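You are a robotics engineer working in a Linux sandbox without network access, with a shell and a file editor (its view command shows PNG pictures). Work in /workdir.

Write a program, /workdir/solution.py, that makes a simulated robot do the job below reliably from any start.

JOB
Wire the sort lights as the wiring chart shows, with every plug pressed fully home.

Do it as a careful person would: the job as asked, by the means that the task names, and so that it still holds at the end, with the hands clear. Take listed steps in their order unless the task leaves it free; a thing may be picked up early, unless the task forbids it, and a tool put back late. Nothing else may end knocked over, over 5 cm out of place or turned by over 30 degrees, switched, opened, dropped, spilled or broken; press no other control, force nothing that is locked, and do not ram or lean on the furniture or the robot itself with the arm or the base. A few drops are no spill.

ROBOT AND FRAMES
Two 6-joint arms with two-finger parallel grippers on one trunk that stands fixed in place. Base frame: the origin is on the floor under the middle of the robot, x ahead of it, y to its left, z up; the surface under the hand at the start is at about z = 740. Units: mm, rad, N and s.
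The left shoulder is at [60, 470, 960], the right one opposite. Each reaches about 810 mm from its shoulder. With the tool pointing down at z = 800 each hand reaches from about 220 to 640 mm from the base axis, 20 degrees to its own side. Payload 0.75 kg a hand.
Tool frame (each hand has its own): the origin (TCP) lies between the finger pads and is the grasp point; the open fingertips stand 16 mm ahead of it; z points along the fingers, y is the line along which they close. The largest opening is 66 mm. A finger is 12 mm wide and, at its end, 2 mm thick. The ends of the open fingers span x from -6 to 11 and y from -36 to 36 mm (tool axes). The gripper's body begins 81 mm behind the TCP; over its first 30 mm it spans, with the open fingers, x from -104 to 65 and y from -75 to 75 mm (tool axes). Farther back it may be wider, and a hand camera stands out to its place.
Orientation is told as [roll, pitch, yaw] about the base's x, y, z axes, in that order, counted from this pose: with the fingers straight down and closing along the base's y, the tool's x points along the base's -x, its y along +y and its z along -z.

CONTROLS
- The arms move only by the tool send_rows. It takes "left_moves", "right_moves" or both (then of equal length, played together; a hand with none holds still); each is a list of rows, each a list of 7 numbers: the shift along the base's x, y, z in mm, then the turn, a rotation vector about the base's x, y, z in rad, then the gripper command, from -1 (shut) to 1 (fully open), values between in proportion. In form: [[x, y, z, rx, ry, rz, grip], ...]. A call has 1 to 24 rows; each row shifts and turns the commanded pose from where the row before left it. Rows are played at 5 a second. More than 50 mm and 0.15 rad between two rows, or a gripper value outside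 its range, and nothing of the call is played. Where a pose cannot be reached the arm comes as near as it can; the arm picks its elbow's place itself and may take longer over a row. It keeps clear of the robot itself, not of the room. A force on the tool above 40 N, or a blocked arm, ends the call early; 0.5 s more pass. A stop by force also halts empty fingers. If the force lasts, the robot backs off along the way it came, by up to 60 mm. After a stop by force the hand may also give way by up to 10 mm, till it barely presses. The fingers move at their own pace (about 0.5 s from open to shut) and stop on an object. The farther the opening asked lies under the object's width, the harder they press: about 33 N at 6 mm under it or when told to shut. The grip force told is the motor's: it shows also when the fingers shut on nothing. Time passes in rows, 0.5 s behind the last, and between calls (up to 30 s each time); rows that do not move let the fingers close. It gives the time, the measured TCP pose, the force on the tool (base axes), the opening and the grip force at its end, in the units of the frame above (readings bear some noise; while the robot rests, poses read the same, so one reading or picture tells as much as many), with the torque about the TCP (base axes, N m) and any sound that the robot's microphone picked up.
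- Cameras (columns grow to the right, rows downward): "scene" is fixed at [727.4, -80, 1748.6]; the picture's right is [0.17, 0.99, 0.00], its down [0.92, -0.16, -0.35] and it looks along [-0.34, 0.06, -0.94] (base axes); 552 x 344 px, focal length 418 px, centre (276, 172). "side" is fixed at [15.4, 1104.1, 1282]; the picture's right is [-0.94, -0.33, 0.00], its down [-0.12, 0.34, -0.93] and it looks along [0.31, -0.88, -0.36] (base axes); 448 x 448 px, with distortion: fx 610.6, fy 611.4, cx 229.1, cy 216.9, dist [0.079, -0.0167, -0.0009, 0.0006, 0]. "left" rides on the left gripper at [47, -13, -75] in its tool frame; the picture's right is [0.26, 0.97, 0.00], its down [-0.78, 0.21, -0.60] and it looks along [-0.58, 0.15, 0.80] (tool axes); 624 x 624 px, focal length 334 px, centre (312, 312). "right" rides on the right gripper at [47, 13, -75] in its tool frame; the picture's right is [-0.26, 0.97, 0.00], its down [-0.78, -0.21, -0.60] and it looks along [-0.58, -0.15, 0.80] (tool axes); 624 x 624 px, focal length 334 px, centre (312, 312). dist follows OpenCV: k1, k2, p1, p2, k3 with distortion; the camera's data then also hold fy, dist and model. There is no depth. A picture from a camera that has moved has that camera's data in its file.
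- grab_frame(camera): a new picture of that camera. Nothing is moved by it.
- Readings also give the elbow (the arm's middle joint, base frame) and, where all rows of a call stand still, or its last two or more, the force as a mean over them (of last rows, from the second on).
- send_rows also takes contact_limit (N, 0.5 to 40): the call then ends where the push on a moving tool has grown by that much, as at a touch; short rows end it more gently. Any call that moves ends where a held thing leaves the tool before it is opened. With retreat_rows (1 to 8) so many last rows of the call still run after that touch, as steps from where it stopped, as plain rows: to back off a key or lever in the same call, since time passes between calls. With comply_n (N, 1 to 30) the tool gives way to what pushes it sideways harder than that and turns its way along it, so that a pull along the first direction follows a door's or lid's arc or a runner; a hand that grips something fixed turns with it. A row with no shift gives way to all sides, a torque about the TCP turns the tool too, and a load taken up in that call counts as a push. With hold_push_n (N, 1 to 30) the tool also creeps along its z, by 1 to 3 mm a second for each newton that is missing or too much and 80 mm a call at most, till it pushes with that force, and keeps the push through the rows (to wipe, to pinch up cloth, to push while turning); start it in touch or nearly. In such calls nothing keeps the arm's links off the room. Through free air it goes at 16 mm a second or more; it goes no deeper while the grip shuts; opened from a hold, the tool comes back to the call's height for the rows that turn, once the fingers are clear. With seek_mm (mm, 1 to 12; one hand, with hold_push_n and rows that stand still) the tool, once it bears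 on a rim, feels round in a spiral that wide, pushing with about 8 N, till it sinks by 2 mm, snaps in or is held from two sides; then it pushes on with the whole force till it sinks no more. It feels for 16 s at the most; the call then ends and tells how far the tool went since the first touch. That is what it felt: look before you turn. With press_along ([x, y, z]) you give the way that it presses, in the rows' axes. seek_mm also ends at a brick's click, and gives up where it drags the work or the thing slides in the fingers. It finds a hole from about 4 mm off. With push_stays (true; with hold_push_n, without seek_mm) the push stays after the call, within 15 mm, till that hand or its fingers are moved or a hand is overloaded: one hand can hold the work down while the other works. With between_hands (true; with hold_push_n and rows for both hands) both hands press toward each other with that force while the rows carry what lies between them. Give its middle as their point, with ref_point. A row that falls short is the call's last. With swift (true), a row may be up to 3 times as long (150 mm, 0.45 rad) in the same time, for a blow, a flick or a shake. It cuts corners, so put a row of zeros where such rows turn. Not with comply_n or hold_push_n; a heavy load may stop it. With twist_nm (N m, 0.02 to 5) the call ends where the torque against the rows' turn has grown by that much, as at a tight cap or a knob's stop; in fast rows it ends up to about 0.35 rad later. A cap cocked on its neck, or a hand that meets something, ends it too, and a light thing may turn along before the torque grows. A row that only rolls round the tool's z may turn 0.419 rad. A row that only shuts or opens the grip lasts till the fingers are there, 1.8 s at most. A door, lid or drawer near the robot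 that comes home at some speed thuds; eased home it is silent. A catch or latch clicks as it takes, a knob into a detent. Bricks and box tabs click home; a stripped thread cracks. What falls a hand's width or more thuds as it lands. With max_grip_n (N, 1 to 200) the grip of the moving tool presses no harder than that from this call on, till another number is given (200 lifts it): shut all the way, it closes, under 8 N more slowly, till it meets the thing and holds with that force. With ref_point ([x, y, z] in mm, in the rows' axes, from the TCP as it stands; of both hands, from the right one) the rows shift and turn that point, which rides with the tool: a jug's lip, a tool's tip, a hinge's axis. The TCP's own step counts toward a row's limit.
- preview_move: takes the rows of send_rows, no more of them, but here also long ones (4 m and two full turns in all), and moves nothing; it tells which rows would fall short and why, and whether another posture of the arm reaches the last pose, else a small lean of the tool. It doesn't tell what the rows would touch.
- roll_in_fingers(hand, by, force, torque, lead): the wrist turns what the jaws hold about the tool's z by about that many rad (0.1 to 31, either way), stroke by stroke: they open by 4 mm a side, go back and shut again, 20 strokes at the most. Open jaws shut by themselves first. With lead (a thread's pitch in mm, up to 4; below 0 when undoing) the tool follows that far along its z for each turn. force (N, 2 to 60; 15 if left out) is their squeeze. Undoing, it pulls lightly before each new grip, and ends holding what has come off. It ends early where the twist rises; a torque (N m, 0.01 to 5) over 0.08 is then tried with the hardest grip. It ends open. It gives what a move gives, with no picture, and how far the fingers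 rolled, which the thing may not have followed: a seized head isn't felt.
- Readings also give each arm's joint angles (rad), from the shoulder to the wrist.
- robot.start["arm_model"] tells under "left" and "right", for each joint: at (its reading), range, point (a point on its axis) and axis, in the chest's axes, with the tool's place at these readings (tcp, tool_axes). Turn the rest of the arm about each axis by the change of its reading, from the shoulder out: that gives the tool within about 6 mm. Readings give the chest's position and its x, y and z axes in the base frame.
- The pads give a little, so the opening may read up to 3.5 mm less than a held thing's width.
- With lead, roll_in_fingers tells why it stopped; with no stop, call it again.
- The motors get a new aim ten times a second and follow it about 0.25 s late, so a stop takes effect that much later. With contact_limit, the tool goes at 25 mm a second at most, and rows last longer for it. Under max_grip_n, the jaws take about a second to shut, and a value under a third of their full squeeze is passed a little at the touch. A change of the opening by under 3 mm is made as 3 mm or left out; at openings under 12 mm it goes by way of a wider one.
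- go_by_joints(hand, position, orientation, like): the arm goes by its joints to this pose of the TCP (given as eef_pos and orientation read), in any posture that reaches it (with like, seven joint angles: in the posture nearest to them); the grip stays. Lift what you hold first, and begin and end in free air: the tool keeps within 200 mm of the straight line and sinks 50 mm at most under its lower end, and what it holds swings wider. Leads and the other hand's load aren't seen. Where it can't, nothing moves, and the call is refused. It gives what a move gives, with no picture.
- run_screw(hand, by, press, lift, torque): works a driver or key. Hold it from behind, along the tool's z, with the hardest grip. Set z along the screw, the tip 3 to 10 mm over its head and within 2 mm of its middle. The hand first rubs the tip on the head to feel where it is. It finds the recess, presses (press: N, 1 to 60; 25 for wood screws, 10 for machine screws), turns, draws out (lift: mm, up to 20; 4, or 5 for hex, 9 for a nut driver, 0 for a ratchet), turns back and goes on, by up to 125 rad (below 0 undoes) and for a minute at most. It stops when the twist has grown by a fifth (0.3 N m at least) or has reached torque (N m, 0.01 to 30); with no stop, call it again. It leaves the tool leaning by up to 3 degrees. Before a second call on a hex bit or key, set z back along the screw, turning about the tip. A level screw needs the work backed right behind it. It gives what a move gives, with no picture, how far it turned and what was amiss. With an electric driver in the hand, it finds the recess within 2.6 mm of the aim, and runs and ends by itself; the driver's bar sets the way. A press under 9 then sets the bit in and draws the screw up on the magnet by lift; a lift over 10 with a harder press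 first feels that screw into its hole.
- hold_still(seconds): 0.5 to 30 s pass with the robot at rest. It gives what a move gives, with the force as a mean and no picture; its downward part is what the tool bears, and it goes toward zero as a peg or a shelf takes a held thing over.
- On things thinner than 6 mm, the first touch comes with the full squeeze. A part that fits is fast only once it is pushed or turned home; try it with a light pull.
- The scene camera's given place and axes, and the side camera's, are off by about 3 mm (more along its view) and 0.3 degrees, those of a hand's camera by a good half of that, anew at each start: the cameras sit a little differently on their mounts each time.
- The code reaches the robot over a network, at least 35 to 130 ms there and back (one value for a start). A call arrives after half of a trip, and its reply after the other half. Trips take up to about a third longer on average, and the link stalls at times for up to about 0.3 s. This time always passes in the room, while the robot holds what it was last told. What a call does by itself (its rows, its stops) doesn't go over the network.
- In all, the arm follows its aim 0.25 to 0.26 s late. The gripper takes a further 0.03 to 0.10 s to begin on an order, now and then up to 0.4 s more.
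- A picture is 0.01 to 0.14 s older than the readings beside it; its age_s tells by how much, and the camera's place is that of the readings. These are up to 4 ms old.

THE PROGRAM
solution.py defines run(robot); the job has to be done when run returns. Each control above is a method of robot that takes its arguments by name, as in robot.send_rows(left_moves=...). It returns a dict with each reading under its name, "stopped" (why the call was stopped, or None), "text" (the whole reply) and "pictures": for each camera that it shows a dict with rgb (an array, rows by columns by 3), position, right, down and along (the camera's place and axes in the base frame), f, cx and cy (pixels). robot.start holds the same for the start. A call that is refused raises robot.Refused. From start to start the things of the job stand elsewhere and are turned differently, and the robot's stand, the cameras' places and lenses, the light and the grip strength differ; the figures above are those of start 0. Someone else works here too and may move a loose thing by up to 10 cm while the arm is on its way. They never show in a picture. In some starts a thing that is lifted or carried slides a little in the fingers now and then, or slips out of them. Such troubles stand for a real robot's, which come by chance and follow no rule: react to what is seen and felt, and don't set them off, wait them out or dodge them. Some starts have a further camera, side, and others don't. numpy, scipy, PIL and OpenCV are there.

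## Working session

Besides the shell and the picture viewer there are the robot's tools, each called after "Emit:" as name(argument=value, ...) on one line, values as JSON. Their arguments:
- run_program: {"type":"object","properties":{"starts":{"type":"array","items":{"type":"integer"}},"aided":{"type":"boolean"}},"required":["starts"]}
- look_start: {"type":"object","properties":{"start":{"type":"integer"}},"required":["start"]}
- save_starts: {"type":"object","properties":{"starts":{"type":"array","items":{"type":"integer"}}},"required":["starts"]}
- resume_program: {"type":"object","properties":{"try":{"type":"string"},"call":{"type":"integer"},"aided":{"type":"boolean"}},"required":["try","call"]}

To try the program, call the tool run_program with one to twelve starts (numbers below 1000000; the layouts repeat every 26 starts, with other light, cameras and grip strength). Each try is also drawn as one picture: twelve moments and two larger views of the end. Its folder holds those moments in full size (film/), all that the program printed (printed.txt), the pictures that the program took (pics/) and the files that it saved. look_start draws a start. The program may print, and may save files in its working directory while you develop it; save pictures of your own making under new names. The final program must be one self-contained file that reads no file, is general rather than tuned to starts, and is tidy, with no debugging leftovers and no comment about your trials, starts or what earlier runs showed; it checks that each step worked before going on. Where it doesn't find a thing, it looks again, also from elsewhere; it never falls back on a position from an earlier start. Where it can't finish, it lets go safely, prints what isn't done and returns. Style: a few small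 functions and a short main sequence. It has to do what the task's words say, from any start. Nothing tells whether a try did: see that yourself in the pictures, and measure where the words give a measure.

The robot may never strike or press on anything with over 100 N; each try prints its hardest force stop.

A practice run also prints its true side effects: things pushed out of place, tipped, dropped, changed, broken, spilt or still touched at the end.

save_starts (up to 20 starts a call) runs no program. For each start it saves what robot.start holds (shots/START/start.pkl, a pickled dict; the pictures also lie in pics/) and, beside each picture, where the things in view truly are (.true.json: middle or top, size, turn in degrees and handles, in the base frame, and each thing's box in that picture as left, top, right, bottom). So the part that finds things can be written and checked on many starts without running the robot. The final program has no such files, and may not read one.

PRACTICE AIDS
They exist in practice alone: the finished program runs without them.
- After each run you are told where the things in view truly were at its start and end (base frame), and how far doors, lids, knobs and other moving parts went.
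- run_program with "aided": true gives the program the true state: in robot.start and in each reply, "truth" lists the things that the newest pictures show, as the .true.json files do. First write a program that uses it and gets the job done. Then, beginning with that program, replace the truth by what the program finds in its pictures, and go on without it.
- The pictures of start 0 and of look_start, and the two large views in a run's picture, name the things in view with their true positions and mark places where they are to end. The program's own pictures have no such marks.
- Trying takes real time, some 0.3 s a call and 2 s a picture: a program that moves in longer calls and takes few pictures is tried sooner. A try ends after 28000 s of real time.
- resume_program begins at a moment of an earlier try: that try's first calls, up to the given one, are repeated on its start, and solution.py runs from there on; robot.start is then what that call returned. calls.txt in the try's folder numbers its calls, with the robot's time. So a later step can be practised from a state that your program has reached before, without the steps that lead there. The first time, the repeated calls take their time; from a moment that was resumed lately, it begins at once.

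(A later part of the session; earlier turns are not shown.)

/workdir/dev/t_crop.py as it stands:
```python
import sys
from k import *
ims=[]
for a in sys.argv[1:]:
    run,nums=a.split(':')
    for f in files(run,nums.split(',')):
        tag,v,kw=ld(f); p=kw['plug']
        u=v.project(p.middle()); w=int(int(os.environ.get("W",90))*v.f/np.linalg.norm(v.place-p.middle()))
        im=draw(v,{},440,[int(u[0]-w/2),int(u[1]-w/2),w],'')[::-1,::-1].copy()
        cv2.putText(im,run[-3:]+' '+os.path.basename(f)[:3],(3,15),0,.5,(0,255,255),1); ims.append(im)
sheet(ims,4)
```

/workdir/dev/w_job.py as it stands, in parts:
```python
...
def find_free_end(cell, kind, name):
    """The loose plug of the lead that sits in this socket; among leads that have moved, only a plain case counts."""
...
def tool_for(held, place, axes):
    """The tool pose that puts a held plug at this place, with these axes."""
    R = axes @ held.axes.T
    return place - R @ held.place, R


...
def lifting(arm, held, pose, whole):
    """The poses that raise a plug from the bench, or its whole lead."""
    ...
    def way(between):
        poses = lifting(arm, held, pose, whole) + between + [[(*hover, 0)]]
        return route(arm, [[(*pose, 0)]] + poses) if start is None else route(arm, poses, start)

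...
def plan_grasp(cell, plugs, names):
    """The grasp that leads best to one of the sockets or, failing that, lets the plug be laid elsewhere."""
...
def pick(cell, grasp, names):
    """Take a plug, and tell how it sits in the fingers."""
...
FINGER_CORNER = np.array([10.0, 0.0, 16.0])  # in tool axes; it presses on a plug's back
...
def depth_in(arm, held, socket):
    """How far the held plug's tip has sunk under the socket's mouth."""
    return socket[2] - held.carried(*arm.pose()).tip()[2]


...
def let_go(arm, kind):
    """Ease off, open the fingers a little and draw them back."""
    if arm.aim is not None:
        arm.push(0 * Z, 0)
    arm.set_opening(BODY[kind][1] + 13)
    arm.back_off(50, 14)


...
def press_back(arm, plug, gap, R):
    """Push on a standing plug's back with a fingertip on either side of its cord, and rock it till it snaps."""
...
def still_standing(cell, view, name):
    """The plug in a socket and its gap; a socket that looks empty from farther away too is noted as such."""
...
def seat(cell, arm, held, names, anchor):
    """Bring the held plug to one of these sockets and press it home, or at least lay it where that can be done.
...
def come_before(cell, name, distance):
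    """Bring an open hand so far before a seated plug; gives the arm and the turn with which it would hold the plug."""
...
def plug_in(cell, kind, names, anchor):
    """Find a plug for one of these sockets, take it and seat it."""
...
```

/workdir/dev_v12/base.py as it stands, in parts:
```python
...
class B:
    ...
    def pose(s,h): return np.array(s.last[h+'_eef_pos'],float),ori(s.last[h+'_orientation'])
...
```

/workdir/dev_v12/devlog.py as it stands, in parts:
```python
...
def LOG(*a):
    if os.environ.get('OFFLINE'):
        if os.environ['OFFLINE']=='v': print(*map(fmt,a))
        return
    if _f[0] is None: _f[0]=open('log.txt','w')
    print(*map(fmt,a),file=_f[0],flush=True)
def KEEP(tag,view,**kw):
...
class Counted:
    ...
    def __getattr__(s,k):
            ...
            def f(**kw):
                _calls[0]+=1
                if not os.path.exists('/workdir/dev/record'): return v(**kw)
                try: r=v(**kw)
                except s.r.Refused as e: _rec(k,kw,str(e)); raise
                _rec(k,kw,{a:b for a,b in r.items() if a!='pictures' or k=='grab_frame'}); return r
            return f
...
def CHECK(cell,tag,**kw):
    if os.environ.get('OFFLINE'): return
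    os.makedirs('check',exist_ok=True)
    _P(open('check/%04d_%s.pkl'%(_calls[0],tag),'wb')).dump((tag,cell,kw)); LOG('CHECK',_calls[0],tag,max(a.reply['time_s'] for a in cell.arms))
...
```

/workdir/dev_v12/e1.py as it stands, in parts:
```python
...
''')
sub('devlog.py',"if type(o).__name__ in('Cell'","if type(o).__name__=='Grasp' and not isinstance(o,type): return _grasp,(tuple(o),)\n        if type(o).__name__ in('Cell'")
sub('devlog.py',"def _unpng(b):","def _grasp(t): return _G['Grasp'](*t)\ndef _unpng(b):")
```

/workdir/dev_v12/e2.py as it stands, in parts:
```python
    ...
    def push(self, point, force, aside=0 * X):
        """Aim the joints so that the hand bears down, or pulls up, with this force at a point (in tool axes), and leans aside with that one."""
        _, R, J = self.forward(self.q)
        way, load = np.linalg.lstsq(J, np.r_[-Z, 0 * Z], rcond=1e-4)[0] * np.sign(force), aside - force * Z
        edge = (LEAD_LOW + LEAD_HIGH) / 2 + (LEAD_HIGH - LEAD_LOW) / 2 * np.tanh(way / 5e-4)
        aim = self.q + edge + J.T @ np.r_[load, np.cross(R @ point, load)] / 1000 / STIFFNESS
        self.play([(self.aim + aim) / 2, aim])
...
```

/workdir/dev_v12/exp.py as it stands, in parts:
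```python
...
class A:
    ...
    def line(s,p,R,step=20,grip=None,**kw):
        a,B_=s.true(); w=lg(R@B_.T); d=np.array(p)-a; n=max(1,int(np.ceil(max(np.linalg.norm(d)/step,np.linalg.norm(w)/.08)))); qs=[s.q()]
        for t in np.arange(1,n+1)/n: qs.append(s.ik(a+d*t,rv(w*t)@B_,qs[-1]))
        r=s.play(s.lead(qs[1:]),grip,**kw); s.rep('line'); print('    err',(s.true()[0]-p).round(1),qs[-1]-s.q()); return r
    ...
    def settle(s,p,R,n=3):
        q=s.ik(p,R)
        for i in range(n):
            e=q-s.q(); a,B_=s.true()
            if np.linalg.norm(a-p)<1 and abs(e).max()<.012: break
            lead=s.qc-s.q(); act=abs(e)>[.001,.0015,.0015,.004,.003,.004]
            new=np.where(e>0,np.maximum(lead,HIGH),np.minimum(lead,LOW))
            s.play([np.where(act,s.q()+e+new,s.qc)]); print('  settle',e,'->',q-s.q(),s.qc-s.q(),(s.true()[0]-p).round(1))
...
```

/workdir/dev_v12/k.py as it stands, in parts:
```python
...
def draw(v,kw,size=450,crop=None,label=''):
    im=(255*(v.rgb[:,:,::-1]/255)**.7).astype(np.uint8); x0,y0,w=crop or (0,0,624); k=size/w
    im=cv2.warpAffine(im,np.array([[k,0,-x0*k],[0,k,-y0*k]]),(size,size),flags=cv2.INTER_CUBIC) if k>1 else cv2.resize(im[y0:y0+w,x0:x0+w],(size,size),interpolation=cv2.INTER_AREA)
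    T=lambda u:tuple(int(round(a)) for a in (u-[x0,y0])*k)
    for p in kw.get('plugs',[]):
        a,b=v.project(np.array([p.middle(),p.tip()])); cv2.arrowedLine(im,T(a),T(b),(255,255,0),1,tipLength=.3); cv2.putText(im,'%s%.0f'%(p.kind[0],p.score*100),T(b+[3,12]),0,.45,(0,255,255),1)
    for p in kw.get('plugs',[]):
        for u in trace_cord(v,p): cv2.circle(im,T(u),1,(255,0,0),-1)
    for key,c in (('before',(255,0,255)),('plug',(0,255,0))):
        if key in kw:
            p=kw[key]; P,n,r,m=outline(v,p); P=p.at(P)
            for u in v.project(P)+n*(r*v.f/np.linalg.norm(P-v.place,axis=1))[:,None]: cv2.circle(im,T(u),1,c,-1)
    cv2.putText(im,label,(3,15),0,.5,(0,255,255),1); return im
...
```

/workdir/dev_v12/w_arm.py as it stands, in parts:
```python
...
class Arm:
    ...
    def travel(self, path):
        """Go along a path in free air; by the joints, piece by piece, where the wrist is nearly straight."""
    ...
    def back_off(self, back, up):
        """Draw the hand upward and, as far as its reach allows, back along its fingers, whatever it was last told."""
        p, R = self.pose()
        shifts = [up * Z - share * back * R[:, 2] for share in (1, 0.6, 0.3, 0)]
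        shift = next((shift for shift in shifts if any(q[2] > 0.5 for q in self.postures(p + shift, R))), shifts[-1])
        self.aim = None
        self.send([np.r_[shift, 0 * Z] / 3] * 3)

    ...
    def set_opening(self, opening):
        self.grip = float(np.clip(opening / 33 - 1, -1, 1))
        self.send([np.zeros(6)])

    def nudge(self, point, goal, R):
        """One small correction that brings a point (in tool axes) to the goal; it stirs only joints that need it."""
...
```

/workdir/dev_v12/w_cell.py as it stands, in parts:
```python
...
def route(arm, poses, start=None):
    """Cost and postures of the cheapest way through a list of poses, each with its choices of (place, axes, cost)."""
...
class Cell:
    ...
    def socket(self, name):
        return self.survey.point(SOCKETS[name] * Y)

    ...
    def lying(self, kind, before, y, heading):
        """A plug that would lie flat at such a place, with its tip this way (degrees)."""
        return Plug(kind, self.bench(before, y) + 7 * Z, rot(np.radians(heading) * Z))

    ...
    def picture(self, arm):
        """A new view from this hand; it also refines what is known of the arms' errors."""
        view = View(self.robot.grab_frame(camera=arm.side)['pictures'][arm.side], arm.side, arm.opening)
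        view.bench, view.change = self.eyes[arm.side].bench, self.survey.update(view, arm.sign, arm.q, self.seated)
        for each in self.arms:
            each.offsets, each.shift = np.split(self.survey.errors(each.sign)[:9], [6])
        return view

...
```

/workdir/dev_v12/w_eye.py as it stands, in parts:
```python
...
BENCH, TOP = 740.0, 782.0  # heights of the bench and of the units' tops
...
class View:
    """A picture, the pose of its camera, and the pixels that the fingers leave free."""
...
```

View /workdir/dev/a.png

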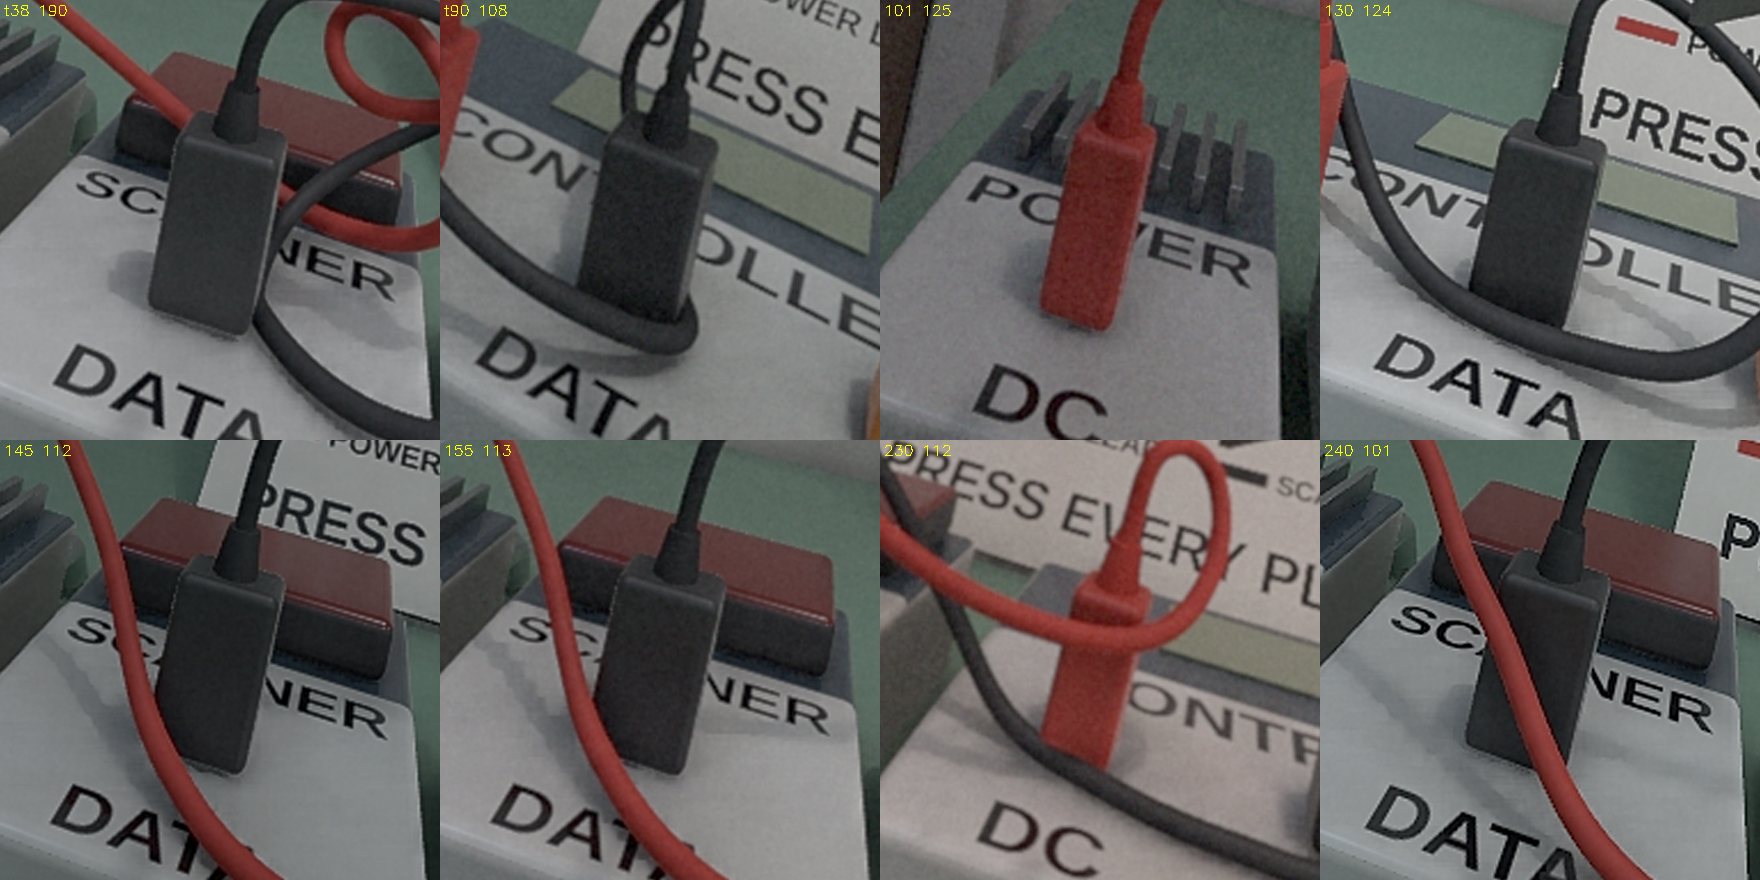

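```bash
cd /workdir/dev; sed -i 's/ if k>1 else cv2.resize(im\[y0:y0+w,x0:x0+w\]/ if crop else cv2.resize(im[y0:y0+w,x0:x0+w]/' k.py; sed -i 's/draw(v,{},440,/draw(v,{},int(os.environ.get("S",360)),/; s/sheet(ims,4)/sheet(ims,min(len(ims),int(os.environ.get("C",4))))/' t_crop.py; rm a.png; W=220 python3 t_crop.py 061:4,5 && ls a.png
```

```text
a.png
```

View /workdir/dev/a.png

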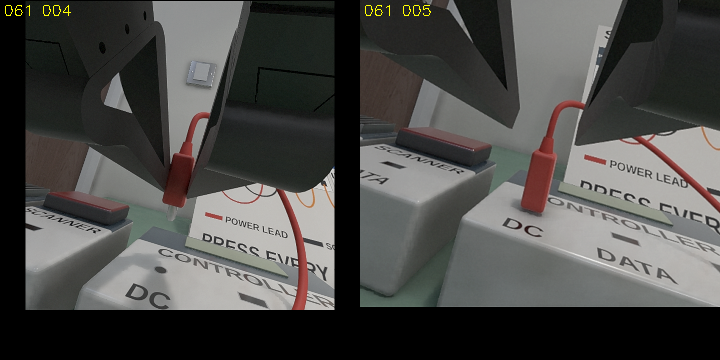

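```bash
cd /workdir/dev; python3 - <<'E'
s=open('devlog.py').read()
s=s.replace("                if not os.path.exists('/workdir/dev/record'): return v(**kw)\n","                if not os.path.exists('/workdir/dev/record'):\n                    try: return v(**kw)\n                    except s.r.Refused: _calls[0]-=1; raise\n")
open('devlog.py','w').write(s)
E
cat > after.py <<'E'
G=seat.__globals__
def probe(arm, held, socket, goal, R):
    tip = held.tip()
    arm.line(goal + 10 * Z - R @ tip, R, 6); arm.line(goal + 4 * Z - R @ tip, R, 3)
    arm.settle(tip, goal + 2 * Z, R, 0.7); arm.nudge(tip, goal - 2 * Z, R)
    for force, least in ((6, -3), (10, 1.4), (12,2),(14,2)):
        arm.push(tip, force); depth = depth_in(arm, held, socket); LOG('depth',depth)
        if depth>4.6: break
        if depth < least:
            arm.push(tip, 0); return False
    return True
G['probe']=probe
G['press_home']=lambda cell,arm,name: still_standing(cell,cell.picture(arm),name)
plug_in(cell,'power',['POWER DC','CONTROLLER DC'],None)
name='CONTROLLER DC'
grasp=plan_grasp(cell,find_free_end(cell,'power',name),['POWER DC']); arm=grasp.arm
held=pick(cell,grasp,['POWER DC'])
CHECK(cell,'held',arm=arm,held=held,name=name)
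goal=cell.lying('power',-12,cell.socket(name)[1]+150,65); goal.place[2]=TOP+10
p,R=tool_for(held,goal.place,goal.axes)
_,keys=route(arm,lifting(arm,held,arm.pose(),False)+[[(p+25*Z-50*X,R,0)],[(p+12*Z,R,0)]],arm.q)
for q in keys[1:]: arm.travel(cell.way(arm,q,5))
arm.line(p,R,10); arm.set_opening(30); arm.back_off(30,50)
arm,_=come_before(cell,name,50)
plug,gap=still_standing(cell,cell.picture(arm),name)
CHECK(cell,'proud',arm=arm,plug=plug,name=name)
END=True
E
```

```text
(no output)
```

Emit:
resume_program(try="058_start245", call=37)

```text
start 245: the program ran to its end; ended at 144 s after 71 calls; force stops 0; side effects: none; picture: runs/062_start245/film.png
truly, at the start (base frame, mm): power lead middle [270.0, 388.0, 743.0]; power plug middle [372.0, 415.0, 746.0], turned -90.0 degrees; power plug middle [372.0, 363.0, 746.0], turned -90.0 degrees; scanner lead middle [299.0, 142.0, 745.0]; scanner plug middle [405.0, 136.0, 746.0], turned -107.0 degrees; scanner plug middle [388.0, 86.0, 746.0], turned -106.0 degrees; link lead middle [263.0, 481.0, 743.0]; link plug middle [368.0, 504.0, 747.0], turned -91.0 degrees; link plug middle [367.0, 452.0, 747.0], turned -91.0 degrees; link lead middle [293.0, 191.0, 743.0]; link plug middle [374.0, 261.0, 747.0], turned -63.0 degrees; link plug middle [398.0, 215.0, 747.0], turned -63.0 degrees; link lead middle [265.0, 57.0, 743.0]; link plug middle [370.0, 36.0, 747.0], turned -115.0 degrees; link plug middle [348.0, -11.0, 747.0], turned -115.0 degrees; link lead middle [286.0, -71.0, 743.0]
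truly, at the end (base frame, mm): power lead middle [481.0, 342.0, 796.0]; power plug middle [512.0, 469.0, 789.0], turned -26.0 degrees; power plug middle [505.0, 342.0, 801.0], turned 89.0 degrees; scanner lead middle [299.0, 142.0, 745.0]; scanner plug middle [405.0, 136.0, 746.0], turned -107.0 degrees; scanner plug middle [388.0, 86.0, 746.0], turned -106.0 degrees; link lead middle [263.0, 481.0, 743.0]; link plug middle [368.0, 504.0, 747.0], turned -91.0 degrees; link plug middle [367.0, 452.0, 747.0], turned -91.0 degrees; link lead middle [293.0, 191.0, 743.0]; link plug middle [374.0, 261.0, 747.0], turned -63.0 degrees; link plug middle [398.0, 215.0, 747.0], turned -63.0 degrees; link lead middle [265.0, 57.0, 743.0]; link plug middle [370.0, 36.0, 747.0], turned -115.0 degrees; link plug middle [348.0, -11.0, 747.0], turned -115.0 degrees; link lead middle [286.0, -71.0, 743.0]
```

```bash
cd /workdir && grep "CHECK\|standing\|depth" runs/062_start245/log.txt | cut -c1-200; tail -1 runs/062_start245/calls.txt; cd dev; rm a.png; W=130 python3 t_crop.py 062:stand
```

```text
CHECK 64 hover 100.00
depth 1.19
depth 1.40
depth 1.63
depth 2.95
depth 5.00
standing CONTROLLER DC 0.69 1.00 [-0.20 0.09 4.25] [-2.93 -1.76 0.33]
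CHECK 98 held 132.20
standing CONTROLLER DC 0.69 1.00 [-0.05 0.05 4.58] [-2.07 -0.01 0.25]
CHECK 107 proud 144.40
107 144.4 s grab_frame
```

View /workdir/dev/a.png

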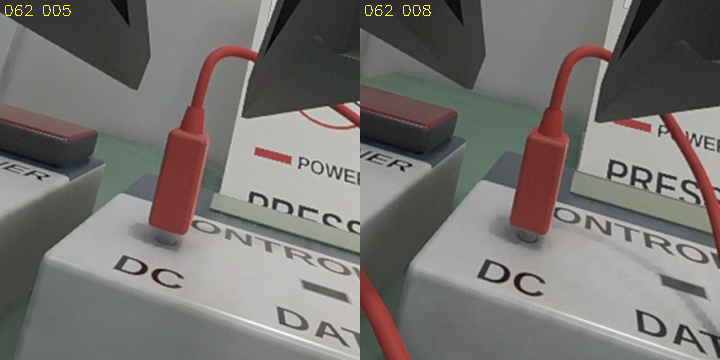

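```bash
cd /workdir/dev; echo "062_start245 98" > resume.txt
cat > after.py <<'E'
goal=cell.lying('power',-25,cell.socket(name)[1]+185,70); goal.place[2]=TOP+10
p,R=tool_for(held,goal.place,goal.axes)
_,keys=route(arm,lifting(arm,held,arm.pose(),False)+[[(p+130*Z-70*X,R,0)],[(p+110*Z+10*X,R,0)],[(p+30*Z,R,0)]],arm.q)
for q in keys[1:]: arm.travel(cell.way(arm,q,5))
arm.line(p,R,10); arm.set_opening(30); arm.back_off(30,50)
arm,_=come_before(cell,name,50)
plug,gap=still_standing(cell,cell.picture(arm),name)
CHECK(cell,'proud',arm=arm,plug=plug,name=name)
END=True
E
```

```text
(no output)
```

Emit:
resume_program(try="062_start245", call=98)

```text
start 245: the program ran to its end; ended at 145 s after 10 calls; force stops 0; side effects: none; picture: runs/063_start245/film.png
truly, at the start (base frame, mm): power lead middle [270.0, 388.0, 743.0]; power plug middle [372.0, 415.0, 746.0], turned -90.0 degrees; power plug middle [372.0, 363.0, 746.0], turned -90.0 degrees; scanner lead middle [299.0, 142.0, 745.0]; scanner plug middle [405.0, 136.0, 746.0], turned -107.0 degrees; scanner plug middle [388.0, 86.0, 746.0], turned -106.0 degrees; link lead middle [263.0, 481.0, 743.0]; link plug middle [368.0, 504.0, 747.0], turned -91.0 degrees; link plug middle [367.0, 452.0, 747.0], turned -91.0 degrees; link lead middle [293.0, 191.0, 743.0]; link plug middle [374.0, 261.0, 747.0], turned -63.0 degrees; link plug middle [398.0, 215.0, 747.0], turned -63.0 degrees; link lead middle [265.0, 57.0, 743.0]; link plug middle [370.0, 36.0, 747.0], turned -115.0 degrees; link plug middle [348.0, -11.0, 747.0], turned -115.0 degrees; link lead middle [286.0, -71.0, 743.0]
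truly, at the end (base frame, mm): power lead middle [478.0, 350.0, 799.0]; power plug middle [511.0, 484.0, 791.0], turned -25.0 degrees; power plug middle [505.0, 342.0, 801.0], turned 89.0 degrees; scanner lead middle [299.0, 142.0, 745.0]; scanner plug middle [405.0, 136.0, 746.0], turned -107.0 degrees; scanner plug middle [388.0, 86.0, 746.0], turned -106.0 degrees; link lead middle [263.0, 481.0, 743.0]; link plug middle [368.0, 504.0, 747.0], turned -91.0 degrees; link plug middle [367.0, 452.0, 747.0], turned -91.0 degrees; link lead middle [293.0, 191.0, 743.0]; link plug middle [374.0, 261.0, 747.0], turned -63.0 degrees; link plug middle [398.0, 215.0, 747.0], turned -63.0 degrees; link lead middle [265.0, 57.0, 743.0]; link plug middle [370.0, 36.0, 747.0], turned -115.0 degrees; link plug middle [348.0, -11.0, 747.0], turned -115.0 degrees; link lead middle [286.0, -71.0, 743.0]
```

```bash
cd /workdir && grep "CHECK\|standing\|depth" runs/063_start245/log.txt | cut -c1-200; tail -1 runs/063_start245/calls.txt; cd dev; rm a.png; W=150 python3 t_crop.py 063:stand
```

```text
standing CONTROLLER DC 0.63 1.00 [-0.04 -0.01 4.22] [-1.30 -0.05 0.04]
CHECK 108 proud 144.70
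108 144.8 s grab_frame
```

View /workdir/dev/a.png

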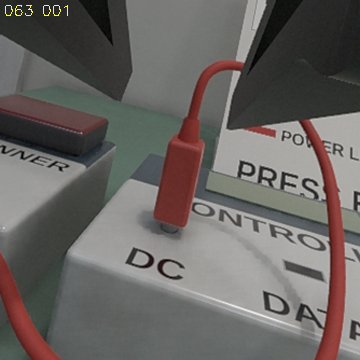

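```bash
cd /workdir/dev; sed -i "s/cell.lying('power',-25,cell.socket(name)\[1\]+185,70); goal.place\[2\]=TOP+10/cell.lying('power',-60,cell.socket(name)[1]+275,75); goal.place[2]=TOP+5/" after.py; head -1 after.py
```

```text
goal=cell.lying('power',-60,cell.socket(name)[1]+275,75); goal.place[2]=TOP+5
```

Emit:
resume_program(try="062_start245", call=98)

```text
start 245: the program ran to its end; ended at 145 s after 10 calls; force stops 0; side effects: none; picture: runs/064_start245/film.png
truly, at the start (base frame, mm): power lead middle [270.0, 388.0, 743.0]; power plug middle [372.0, 415.0, 746.0], turned -90.0 degrees; power plug middle [372.0, 363.0, 746.0], turned -90.0 degrees; scanner lead middle [299.0, 142.0, 745.0]; scanner plug middle [405.0, 136.0, 746.0], turned -107.0 degrees; scanner plug middle [388.0, 86.0, 746.0], turned -106.0 degrees; link lead middle [263.0, 481.0, 743.0]; link plug middle [368.0, 504.0, 747.0], turned -91.0 degrees; link plug middle [367.0, 452.0, 747.0], turned -91.0 degrees; link lead middle [293.0, 191.0, 743.0]; link plug middle [374.0, 261.0, 747.0], turned -63.0 degrees; link plug middle [398.0, 215.0, 747.0], turned -63.0 degrees; link lead middle [265.0, 57.0, 743.0]; link plug middle [370.0, 36.0, 747.0], turned -115.0 degrees; link plug middle [348.0, -11.0, 747.0], turned -115.0 degrees; link lead middle [286.0, -71.0, 743.0]
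truly, at the end (base frame, mm): power lead middle [498.0, 428.0, 802.0]; power plug middle [554.0, 581.0, 764.0], turned 2.0 degrees; power plug middle [505.0, 342.0, 801.0], turned 89.0 degrees; scanner lead middle [299.0, 142.0, 745.0]; scanner plug middle [405.0, 136.0, 746.0], turned -107.0 degrees; scanner plug middle [388.0, 86.0, 746.0], turned -106.0 degrees; link lead middle [263.0, 481.0, 743.0]; link plug middle [368.0, 504.0, 747.0], turned -91.0 degrees; link plug middle [367.0, 452.0, 747.0], turned -91.0 degrees; link lead middle [293.0, 191.0, 743.0]; link plug middle [374.0, 261.0, 747.0], turned -63.0 degrees; link plug middle [398.0, 215.0, 747.0], turned -63.0 degrees; link lead middle [265.0, 57.0, 743.0]; link plug middle [370.0, 36.0, 747.0], turned -115.0 degrees; link plug middle [348.0, -11.0, 747.0], turned -115.0 degrees; link lead middle [286.0, -71.0, 743.0]
```

```bash
cd /workdir && grep "CHECK\|standing\|depth" runs/064_start245/log.txt | cut -c1-200; tail -1 runs/064_start245/calls.txt; cd dev; rm a.png; W=150 python3 t_crop.py 064:stand
```

```text
standing CONTROLLER DC 0.59 1.00 [0.25 -0.07 4.01] [-0.81 0.08 0.35]
CHECK 108 proud 144.70
108 144.7 s grab_frame
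```

View /workdir/dev/a.png

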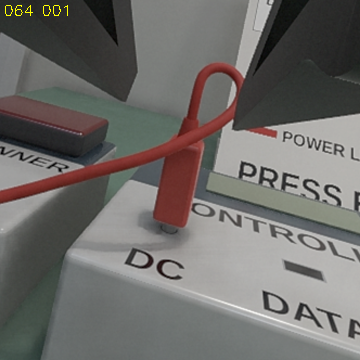

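```bash
cd /workdir/dev; cat > after.py <<'E'
goal=cell.lying('power',-60,cell.socket(name)[1]+275,75); goal.place[2]=TOP+5
p,R=tool_for(held,goal.place,goal.axes)
_,keys=route(arm,lifting(arm,held,arm.pose(),False)+[[(p+40*Z-100*X-50*Y,R,0)],[(p+30*Z-30*X-10*Y,R,0)],[(p+30*Z-30*X-60*Y,R,0)]],arm.q)
for q in keys[1:]: arm.travel(cell.way(arm,q,5))
arm.line(p+5*Z-38*X-75*Y,R,10); arm.set_opening(30); arm.back_off(30,50)
arm,_=come_before(cell,name,50)
plug,gap=still_standing(cell,cell.picture(arm),name)
CHECK(cell,'proud',arm=arm,plug=plug,name=name)
END=True
E
```

```text
(no output)
```

Emit:
resume_program(try="062_start245", call=98)

```text
start 245: the program ran to its end; ended at 144 s after 10 calls; force stops 0; side effects: none; picture: runs/065_start245/film.png
truly, at the start (base frame, mm): power lead middle [270.0, 388.0, 743.0]; power plug middle [372.0, 415.0, 746.0], turned -90.0 degrees; power plug middle [372.0, 363.0, 746.0], turned -90.0 degrees; scanner lead middle [299.0, 142.0, 745.0]; scanner plug middle [405.0, 136.0, 746.0], turned -107.0 degrees; scanner plug middle [388.0, 86.0, 746.0], turned -106.0 degrees; link lead middle [263.0, 481.0, 743.0]; link plug middle [368.0, 504.0, 747.0], turned -91.0 degrees; link plug middle [367.0, 452.0, 747.0], turned -91.0 degrees; link lead middle [293.0, 191.0, 743.0]; link plug middle [374.0, 261.0, 747.0], turned -63.0 degrees; link plug middle [398.0, 215.0, 747.0], turned -63.0 degrees; link lead middle [265.0, 57.0, 743.0]; link plug middle [370.0, 36.0, 747.0], turned -115.0 degrees; link plug middle [348.0, -11.0, 747.0], turned -115.0 degrees; link lead middle [286.0, -71.0, 743.0]
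truly, at the end (base frame, mm): power lead middle [486.0, 414.0, 795.0]; power plug middle [540.0, 561.0, 788.0], turned -31.0 degrees; power plug middle [505.0, 342.0, 801.0], turned 89.0 degrees; scanner lead middle [299.0, 142.0, 745.0]; scanner plug middle [405.0, 136.0, 746.0], turned -107.0 degrees; scanner plug middle [388.0, 86.0, 746.0], turned -106.0 degrees; link lead middle [263.0, 481.0, 743.0]; link plug middle [368.0, 504.0, 747.0], turned -91.0 degrees; link plug middle [367.0, 452.0, 747.0], turned -91.0 degrees; link lead middle [293.0, 191.0, 743.0]; link plug middle [374.0, 261.0, 747.0], turned -63.0 degrees; link plug middle [398.0, 215.0, 747.0], turned -63.0 degrees; link lead middle [265.0, 57.0, 743.0]; link plug middle [370.0, 36.0, 747.0], turned -115.0 degrees; link plug middle [348.0, -11.0, 747.0], turned -115.0 degrees; link lead middle [286.0, -71.0, 743.0]
```

```bash
cd /workdir && grep "CHECK\|standing\|depth" runs/065_start245/log.txt | cut -c1-200; tail -1 runs/065_start245/calls.txt; cd dev; rm a.png; W=150 python3 t_crop.py 065:stand
```

```text
standing CONTROLLER DC 0.58 1.00 [-0.07 -0.02 4.21] [-1.21 -0.16 0.02]
CHECK 108 proud 144.10
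108 144.1 s grab_frame
```

View /workdir/dev/a.png

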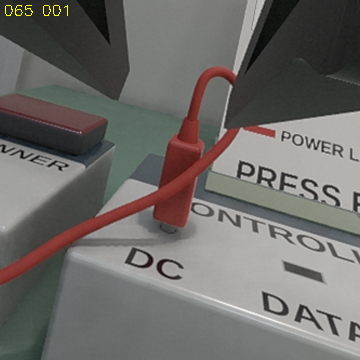

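```bash
cd /workdir/dev; echo "065_start245 108" > resume.txt; cat > after.py <<'E'
p0,R=arm.pose(); foot=cell.socket(name)
g=lambda v,s=5: arm.line(foot+np.array(v)-R@FINGER_CORNER,R,s)
g([-24,0,45],12); g([-24,0,1.0]); g([-6,0,0],3); g([-6,0,14]); g([-30,0,40]); arm.line(p0,R,12)
plug,gap=still_standing(cell,cell.picture(arm),name)
arm.snapped=False
press_back(arm,plug,gap,R); let_go(arm,'power')
plug,gap=still_standing(cell,cell.picture(arm),name)
CHECK(cell,'pinched',arm=arm,plug=plug,name=name)
END=True
E
```

```text
(no output)
```

Emit:
resume_program(try="065_start245", call=108)

```text
start 245: the program ran to its end; ended at 170 s after 26 calls; force stops 0; side effects: none; picture: runs/066_start245/film.png
truly, at the start (base frame, mm): power lead middle [270.0, 388.0, 743.0]; power plug middle [372.0, 415.0, 746.0], turned -90.0 degrees; power plug middle [372.0, 363.0, 746.0], turned -90.0 degrees; scanner lead middle [299.0, 142.0, 745.0]; scanner plug middle [405.0, 136.0, 746.0], turned -107.0 degrees; scanner plug middle [388.0, 86.0, 746.0], turned -106.0 degrees; link lead middle [263.0, 481.0, 743.0]; link plug middle [368.0, 504.0, 747.0], turned -91.0 degrees; link plug middle [367.0, 452.0, 747.0], turned -91.0 degrees; link lead middle [293.0, 191.0, 743.0]; link plug middle [374.0, 261.0, 747.0], turned -63.0 degrees; link plug middle [398.0, 215.0, 747.0], turned -63.0 degrees; link lead middle [265.0, 57.0, 743.0]; link plug middle [370.0, 36.0, 747.0], turned -115.0 degrees; link plug middle [348.0, -11.0, 747.0], turned -115.0 degrees; link lead middle [286.0, -71.0, 743.0]
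truly, at the end (base frame, mm): power lead middle [480.0, 400.0, 796.0]; power plug middle [533.0, 540.0, 788.0], turned -29.0 degrees; power plug middle [505.0, 342.0, 796.0], turned 89.0 degrees; scanner lead middle [299.0, 142.0, 745.0]; scanner plug middle [405.0, 136.0, 746.0], turned -107.0 degrees; scanner plug middle [388.0, 86.0, 746.0], turned -106.0 degrees; link lead middle [263.0, 481.0, 743.0]; link plug middle [368.0, 504.0, 747.0], turned -91.0 degrees; link plug middle [367.0, 452.0, 747.0], turned -91.0 degrees; link lead middle [293.0, 191.0, 743.0]; link plug middle [374.0, 261.0, 747.0], turned -63.0 degrees; link plug middle [398.0, 215.0, 747.0], turned -63.0 degrees; link lead middle [265.0, 57.0, 743.0]; link plug middle [370.0, 36.0, 747.0], turned -115.0 degrees; link plug middle [348.0, -11.0, 747.0], turned -115.0 degrees; link lead middle [286.0, -71.0, 743.0]
```

```bash
cd /workdir && grep "CHECK\|standing\|back\|HEARD\|rock" runs/066_start245/log.txt | cut -c1-200; tail -1 runs/066_start245/calls.txt; cd dev; rm a.png; W=100 python3 t_crop.py 066:stand
```

```text
standing CONTROLLER DC 0.61 1.00 [0.02 -0.06 4.65] [-2.30 -0.49 -0.60]
  back 7 [1.04 -0.55 -1.08] [-1.9, 1.0, 10.1] 7.90 False
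HEARD heard: snap
  back 13 [-1.0 0.1 -5.6] [-2.0, 1.5, 13.7] 7.90 True
  back 18 [-1.1 -0.5 -6.0] [-0.3, 0.1, 21.7] 7.90 True
  back 22 [-0.8 -0.6 -6.3] [-3.1, 1.5, 29.4] 7.90 True
  back 24 [-0.7 -0.5 -6.4] [-2.6, 1.5, 31.8] 7.90 True
  rock [0.0 6.0 0.0] [-0.7 -0.5 -6.4] [-2.7, 0.8, 32.0] 7.90 True
standing CONTROLLER DC 0.63 1.00 [-0.67 -0.48 -0.26] [2.88 -1.65 -0.14]
CHECK 134 pinched 170.10
134 170.2 s grab_frame
```

View /workdir/dev/a.png

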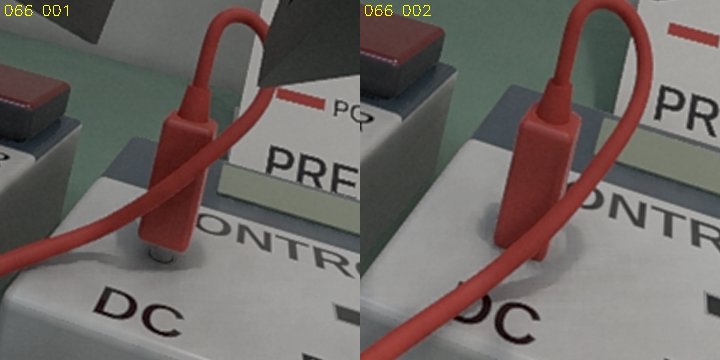

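```bash
cd /workdir/dev; cat > after.py <<'E'
p0,R=arm.pose(); foot=cell.socket(name)
def g(v,s=5,k=0):
    arm.line(foot+np.array(v)-R@FINGER_CORNER,R,s)
    if k: KEEP('stand',View(arm.robot.grab_frame(camera=arm.side)['pictures'][arm.side]),plug=plug)
g([-14,0,50],12); g([-17,0,8]); g([-17,0,1.0],3,1); g([8,0,0],3,1); g([8,0,14]); g([0,0,45]); arm.line(p0,R,12)
plug,gap=still_standing(cell,cell.picture(arm),name)
arm.snapped=False
press_back(arm,plug,gap,R); let_go(arm,'power')
plug,gap=still_standing(cell,cell.picture(arm),name)
CHECK(cell,'pinched',arm=arm,plug=plug,name=name)
END=True
E
```

```text
(no output)
```

Emit:
resume_program(try="065_start245", call=108)

```text
start 245: the program ran to its end; ended at 172 s after 28 calls; force stops 0; side effects: none; picture: runs/067_start245/film.png
truly, at the start (base frame, mm): power lead middle [270.0, 388.0, 743.0]; power plug middle [372.0, 415.0, 746.0], turned -90.0 degrees; power plug middle [372.0, 363.0, 746.0], turned -90.0 degrees; scanner lead middle [299.0, 142.0, 745.0]; scanner plug middle [405.0, 136.0, 746.0], turned -107.0 degrees; scanner plug middle [388.0, 86.0, 746.0], turned -106.0 degrees; link lead middle [263.0, 481.0, 743.0]; link plug middle [368.0, 504.0, 747.0], turned -91.0 degrees; link plug middle [367.0, 452.0, 747.0], turned -91.0 degrees; link lead middle [293.0, 191.0, 743.0]; link plug middle [374.0, 261.0, 747.0], turned -63.0 degrees; link plug middle [398.0, 215.0, 747.0], turned -63.0 degrees; link lead middle [265.0, 57.0, 743.0]; link plug middle [370.0, 36.0, 747.0], turned -115.0 degrees; link plug middle [348.0, -11.0, 747.0], turned -115.0 degrees; link lead middle [286.0, -71.0, 743.0]
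truly, at the end (base frame, mm): power lead middle [472.0, 384.0, 790.0]; power plug middle [526.0, 515.0, 789.0], turned -36.0 degrees; power plug middle [504.0, 342.0, 797.0], turned 89.0 degrees; scanner lead middle [299.0, 142.0, 745.0]; scanner plug middle [405.0, 136.0, 746.0], turned -107.0 degrees; scanner plug middle [388.0, 86.0, 746.0], turned -106.0 degrees; link lead middle [263.0, 481.0, 743.0]; link plug middle [368.0, 504.0, 747.0], turned -91.0 degrees; link plug middle [367.0, 452.0, 747.0], turned -91.0 degrees; link lead middle [293.0, 191.0, 743.0]; link plug middle [374.0, 261.0, 747.0], turned -63.0 degrees; link plug middle [398.0, 215.0, 747.0], turned -63.0 degrees; link lead middle [265.0, 57.0, 743.0]; link plug middle [370.0, 36.0, 747.0], turned -115.0 degrees; link plug middle [348.0, -11.0, 747.0], turned -115.0 degrees; link lead middle [286.0, -71.0, 743.0]
```

```bash
cd /workdir && grep "CHECK\|standing\|back\|HEARD\|rock" runs/067_start245/log.txt | cut -c1-200; tail -1 runs/067_start245/calls.txt; cd dev; rm a.png; W=100 python3 t_crop.py 067:stand
```

```text
standing CONTROLLER DC 0.66 1.00 [-0.26 0.18 4.36] [1.86 0.22 2.68]
  back 7 [-0.59 -1.27 -1.57] [-2.7, 0.7, 9.5] 7.90 False
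HEARD heard: snap
  back 13 [-2.6 -1.7 -5.0] [-0.3, 2.1, 12.9] 7.90 True
  back 18 [-2.6 -2.0 -5.4] [0.3, 0.6, 21.7] 7.90 True
  back 22 [-2.5 -2.0 -5.5] [0.7, 1.3, 27.1] 7.90 True
  back 24 [-2.2 -2.0 -5.7] [-0.3, 2.5, 30.0] 7.90 True
  rock [0.0 6.0 0.0] [-2.2 -2.0 -5.7] [0.3, 2.5, 29.5] 7.90 True
standing CONTROLLER DC 0.65 1.00 [-0.68 0.04 -0.35] [-1.37 -1.98 -0.69]
CHECK 136 pinched 172.30
136 172.3 s grab_frame
```

View /workdir/dev/a.png

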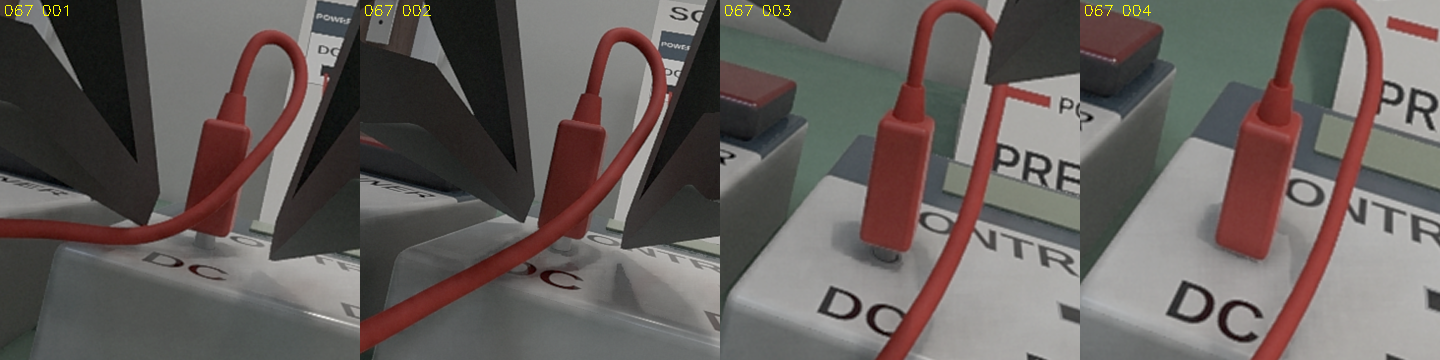

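```bash
cd /workdir/dev; sed -i 's/^g(\[-14,0,50\],12).*/g([-24,0,45],12); g([-24,0,1.0]); g([-38,0,3]); g([-28,0,-1],3,1); g([-10,0,-1.5],3,1); g([-2,0,-1.5],3,1); g([-20,0,3]); g([-30,0,14]); arm.line(p0,R,12)/' after.py; grep "^g(" after.py
```

```text
g([-24,0,45],12); g([-24,0,1.0]); g([-38,0,3]); g([-28,0,-1],3,1); g([-10,0,-1.5],3,1); g([-2,0,-1.5],3,1); g([-20,0,3]); g([-30,0,14]); arm.line(p0,R,12)
```

Emit:
resume_program(try="065_start245", call=108)

```text
start 245: the program crashed; ended at 164 s after 20 calls; force stops 0; side effects: light lead0 b is still touched; light lead0 is still touched; picture: runs/068_start245/film.png
truly, at the start (base frame, mm): power lead middle [270.0, 388.0, 743.0]; power plug middle [372.0, 415.0, 746.0], turned -90.0 degrees; power plug middle [372.0, 363.0, 746.0], turned -90.0 degrees; scanner lead middle [299.0, 142.0, 745.0]; scanner plug middle [405.0, 136.0, 746.0], turned -107.0 degrees; scanner plug middle [388.0, 86.0, 746.0], turned -106.0 degrees; link lead middle [263.0, 481.0, 743.0]; link plug middle [368.0, 504.0, 747.0], turned -91.0 degrees; link plug middle [367.0, 452.0, 747.0], turned -91.0 degrees; link lead middle [293.0, 191.0, 743.0]; link plug middle [374.0, 261.0, 747.0], turned -63.0 degrees; link plug middle [398.0, 215.0, 747.0], turned -63.0 degrees; link lead middle [265.0, 57.0, 743.0]; link plug middle [370.0, 36.0, 747.0], turned -115.0 degrees; link plug middle [348.0, -11.0, 747.0], turned -115.0 degrees; link lead middle [286.0, -71.0, 743.0]
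truly, at the end (base frame, mm): power lead middle [477.0, 417.0, 794.0]; power plug middle [535.0, 551.0, 788.0], turned -35.0 degrees; power plug middle [507.0, 343.0, 801.0], turned 90.0 degrees; scanner lead middle [299.0, 142.0, 745.0]; scanner plug middle [405.0, 136.0, 746.0], turned -107.0 degrees; scanner plug middle [388.0, 86.0, 746.0], turned -106.0 degrees; link lead middle [263.0, 481.0, 743.0]; link plug middle [368.0, 504.0, 747.0], turned -91.0 degrees; link plug middle [367.0, 452.0, 747.0], turned -91.0 degrees; link lead middle [293.0, 191.0, 743.0]; link plug middle [374.0, 261.0, 747.0], turned -63.0 degrees; link plug middle [398.0, 215.0, 747.0], turned -63.0 degrees; link lead middle [265.0, 57.0, 743.0]; link plug middle [370.0, 36.0, 747.0], turned -115.0 degrees; link plug middle [348.0, -11.0, 747.0], turned -115.0 degrees; link lead middle [286.0, -71.0, 743.0]
Traceback (most recent call last):
  File "solution.py", line 1897, in run
    old = RESUME(robot, globals())
  File "/workdir/dev/devlog.py", line 79, in RESUME
    H=dict(G); H.update(kw); H['cell']=cell; exec(open('/workdir/dev/after.py').read(),H)
                                             ~~~~^^^^^^^^^^^^^^^^^^^^^^^^^^^^^^^^^^^^^^^^
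  File "<string>", line 8, in <module>
  File "solution.py", line 1583, in press_back
    arm.settle(FINGER_CORNER, back + 3 * Z, R, 0.9, 4)
    ~~~~~~~~~~^^^^^^^^^^^^^^^^^^^^^^^^^^^^^^^^^^^^^^^^
  File "solution.py", line 312, in settle
    self.nudge(point, goal + np.clip(error[2], -2, 0) * Z, R)
    ~~~~~~~~~~^^^^^^^^^^^^^^^^^^^^^^^^^^^^^^^^^^^^^^^^^^^^^^^
  File "solution.py", line 302, in nudge
    self.play([np.where(stirred, self.q + need + lead, self.aim + 0.5 * need)])
    ~~~~~~~~~^^^^^^^^^^^^^^^^^^^^^^^^^^^^^^^^^^^^^^^^^^^^^^^^^^^^^^^^^^^^^^^^^^
  File "solution.py", line 225, in play
    self.send(rows[i:i + 24])
    ~~~~~~~~~^^^^^^^^^^^^^^^^
  File "solution.py", line 215, in send
    raise self.hindrance(self.reply['stopped'])
<run_path>.Trouble: stopped in row 1 (left hand): the held thing left the tool; the commanded pose is now the measured one
```

```bash
cd /workdir && grep "CHECK\|standing\|back\|HEARD\|rock" runs/068_start245/log.txt | cut -c1-200; tail -1 runs/068_start245/calls.txt; cd dev; rm a.png; C=5 S=300 W=100 python3 t_crop.py 068:stand
```

```text
standing CONTROLLER DC 0.53 1.00 [0.04 -0.17 4.66] [0.76 -0.32 -0.62]
128 164.2 s send_rows
```

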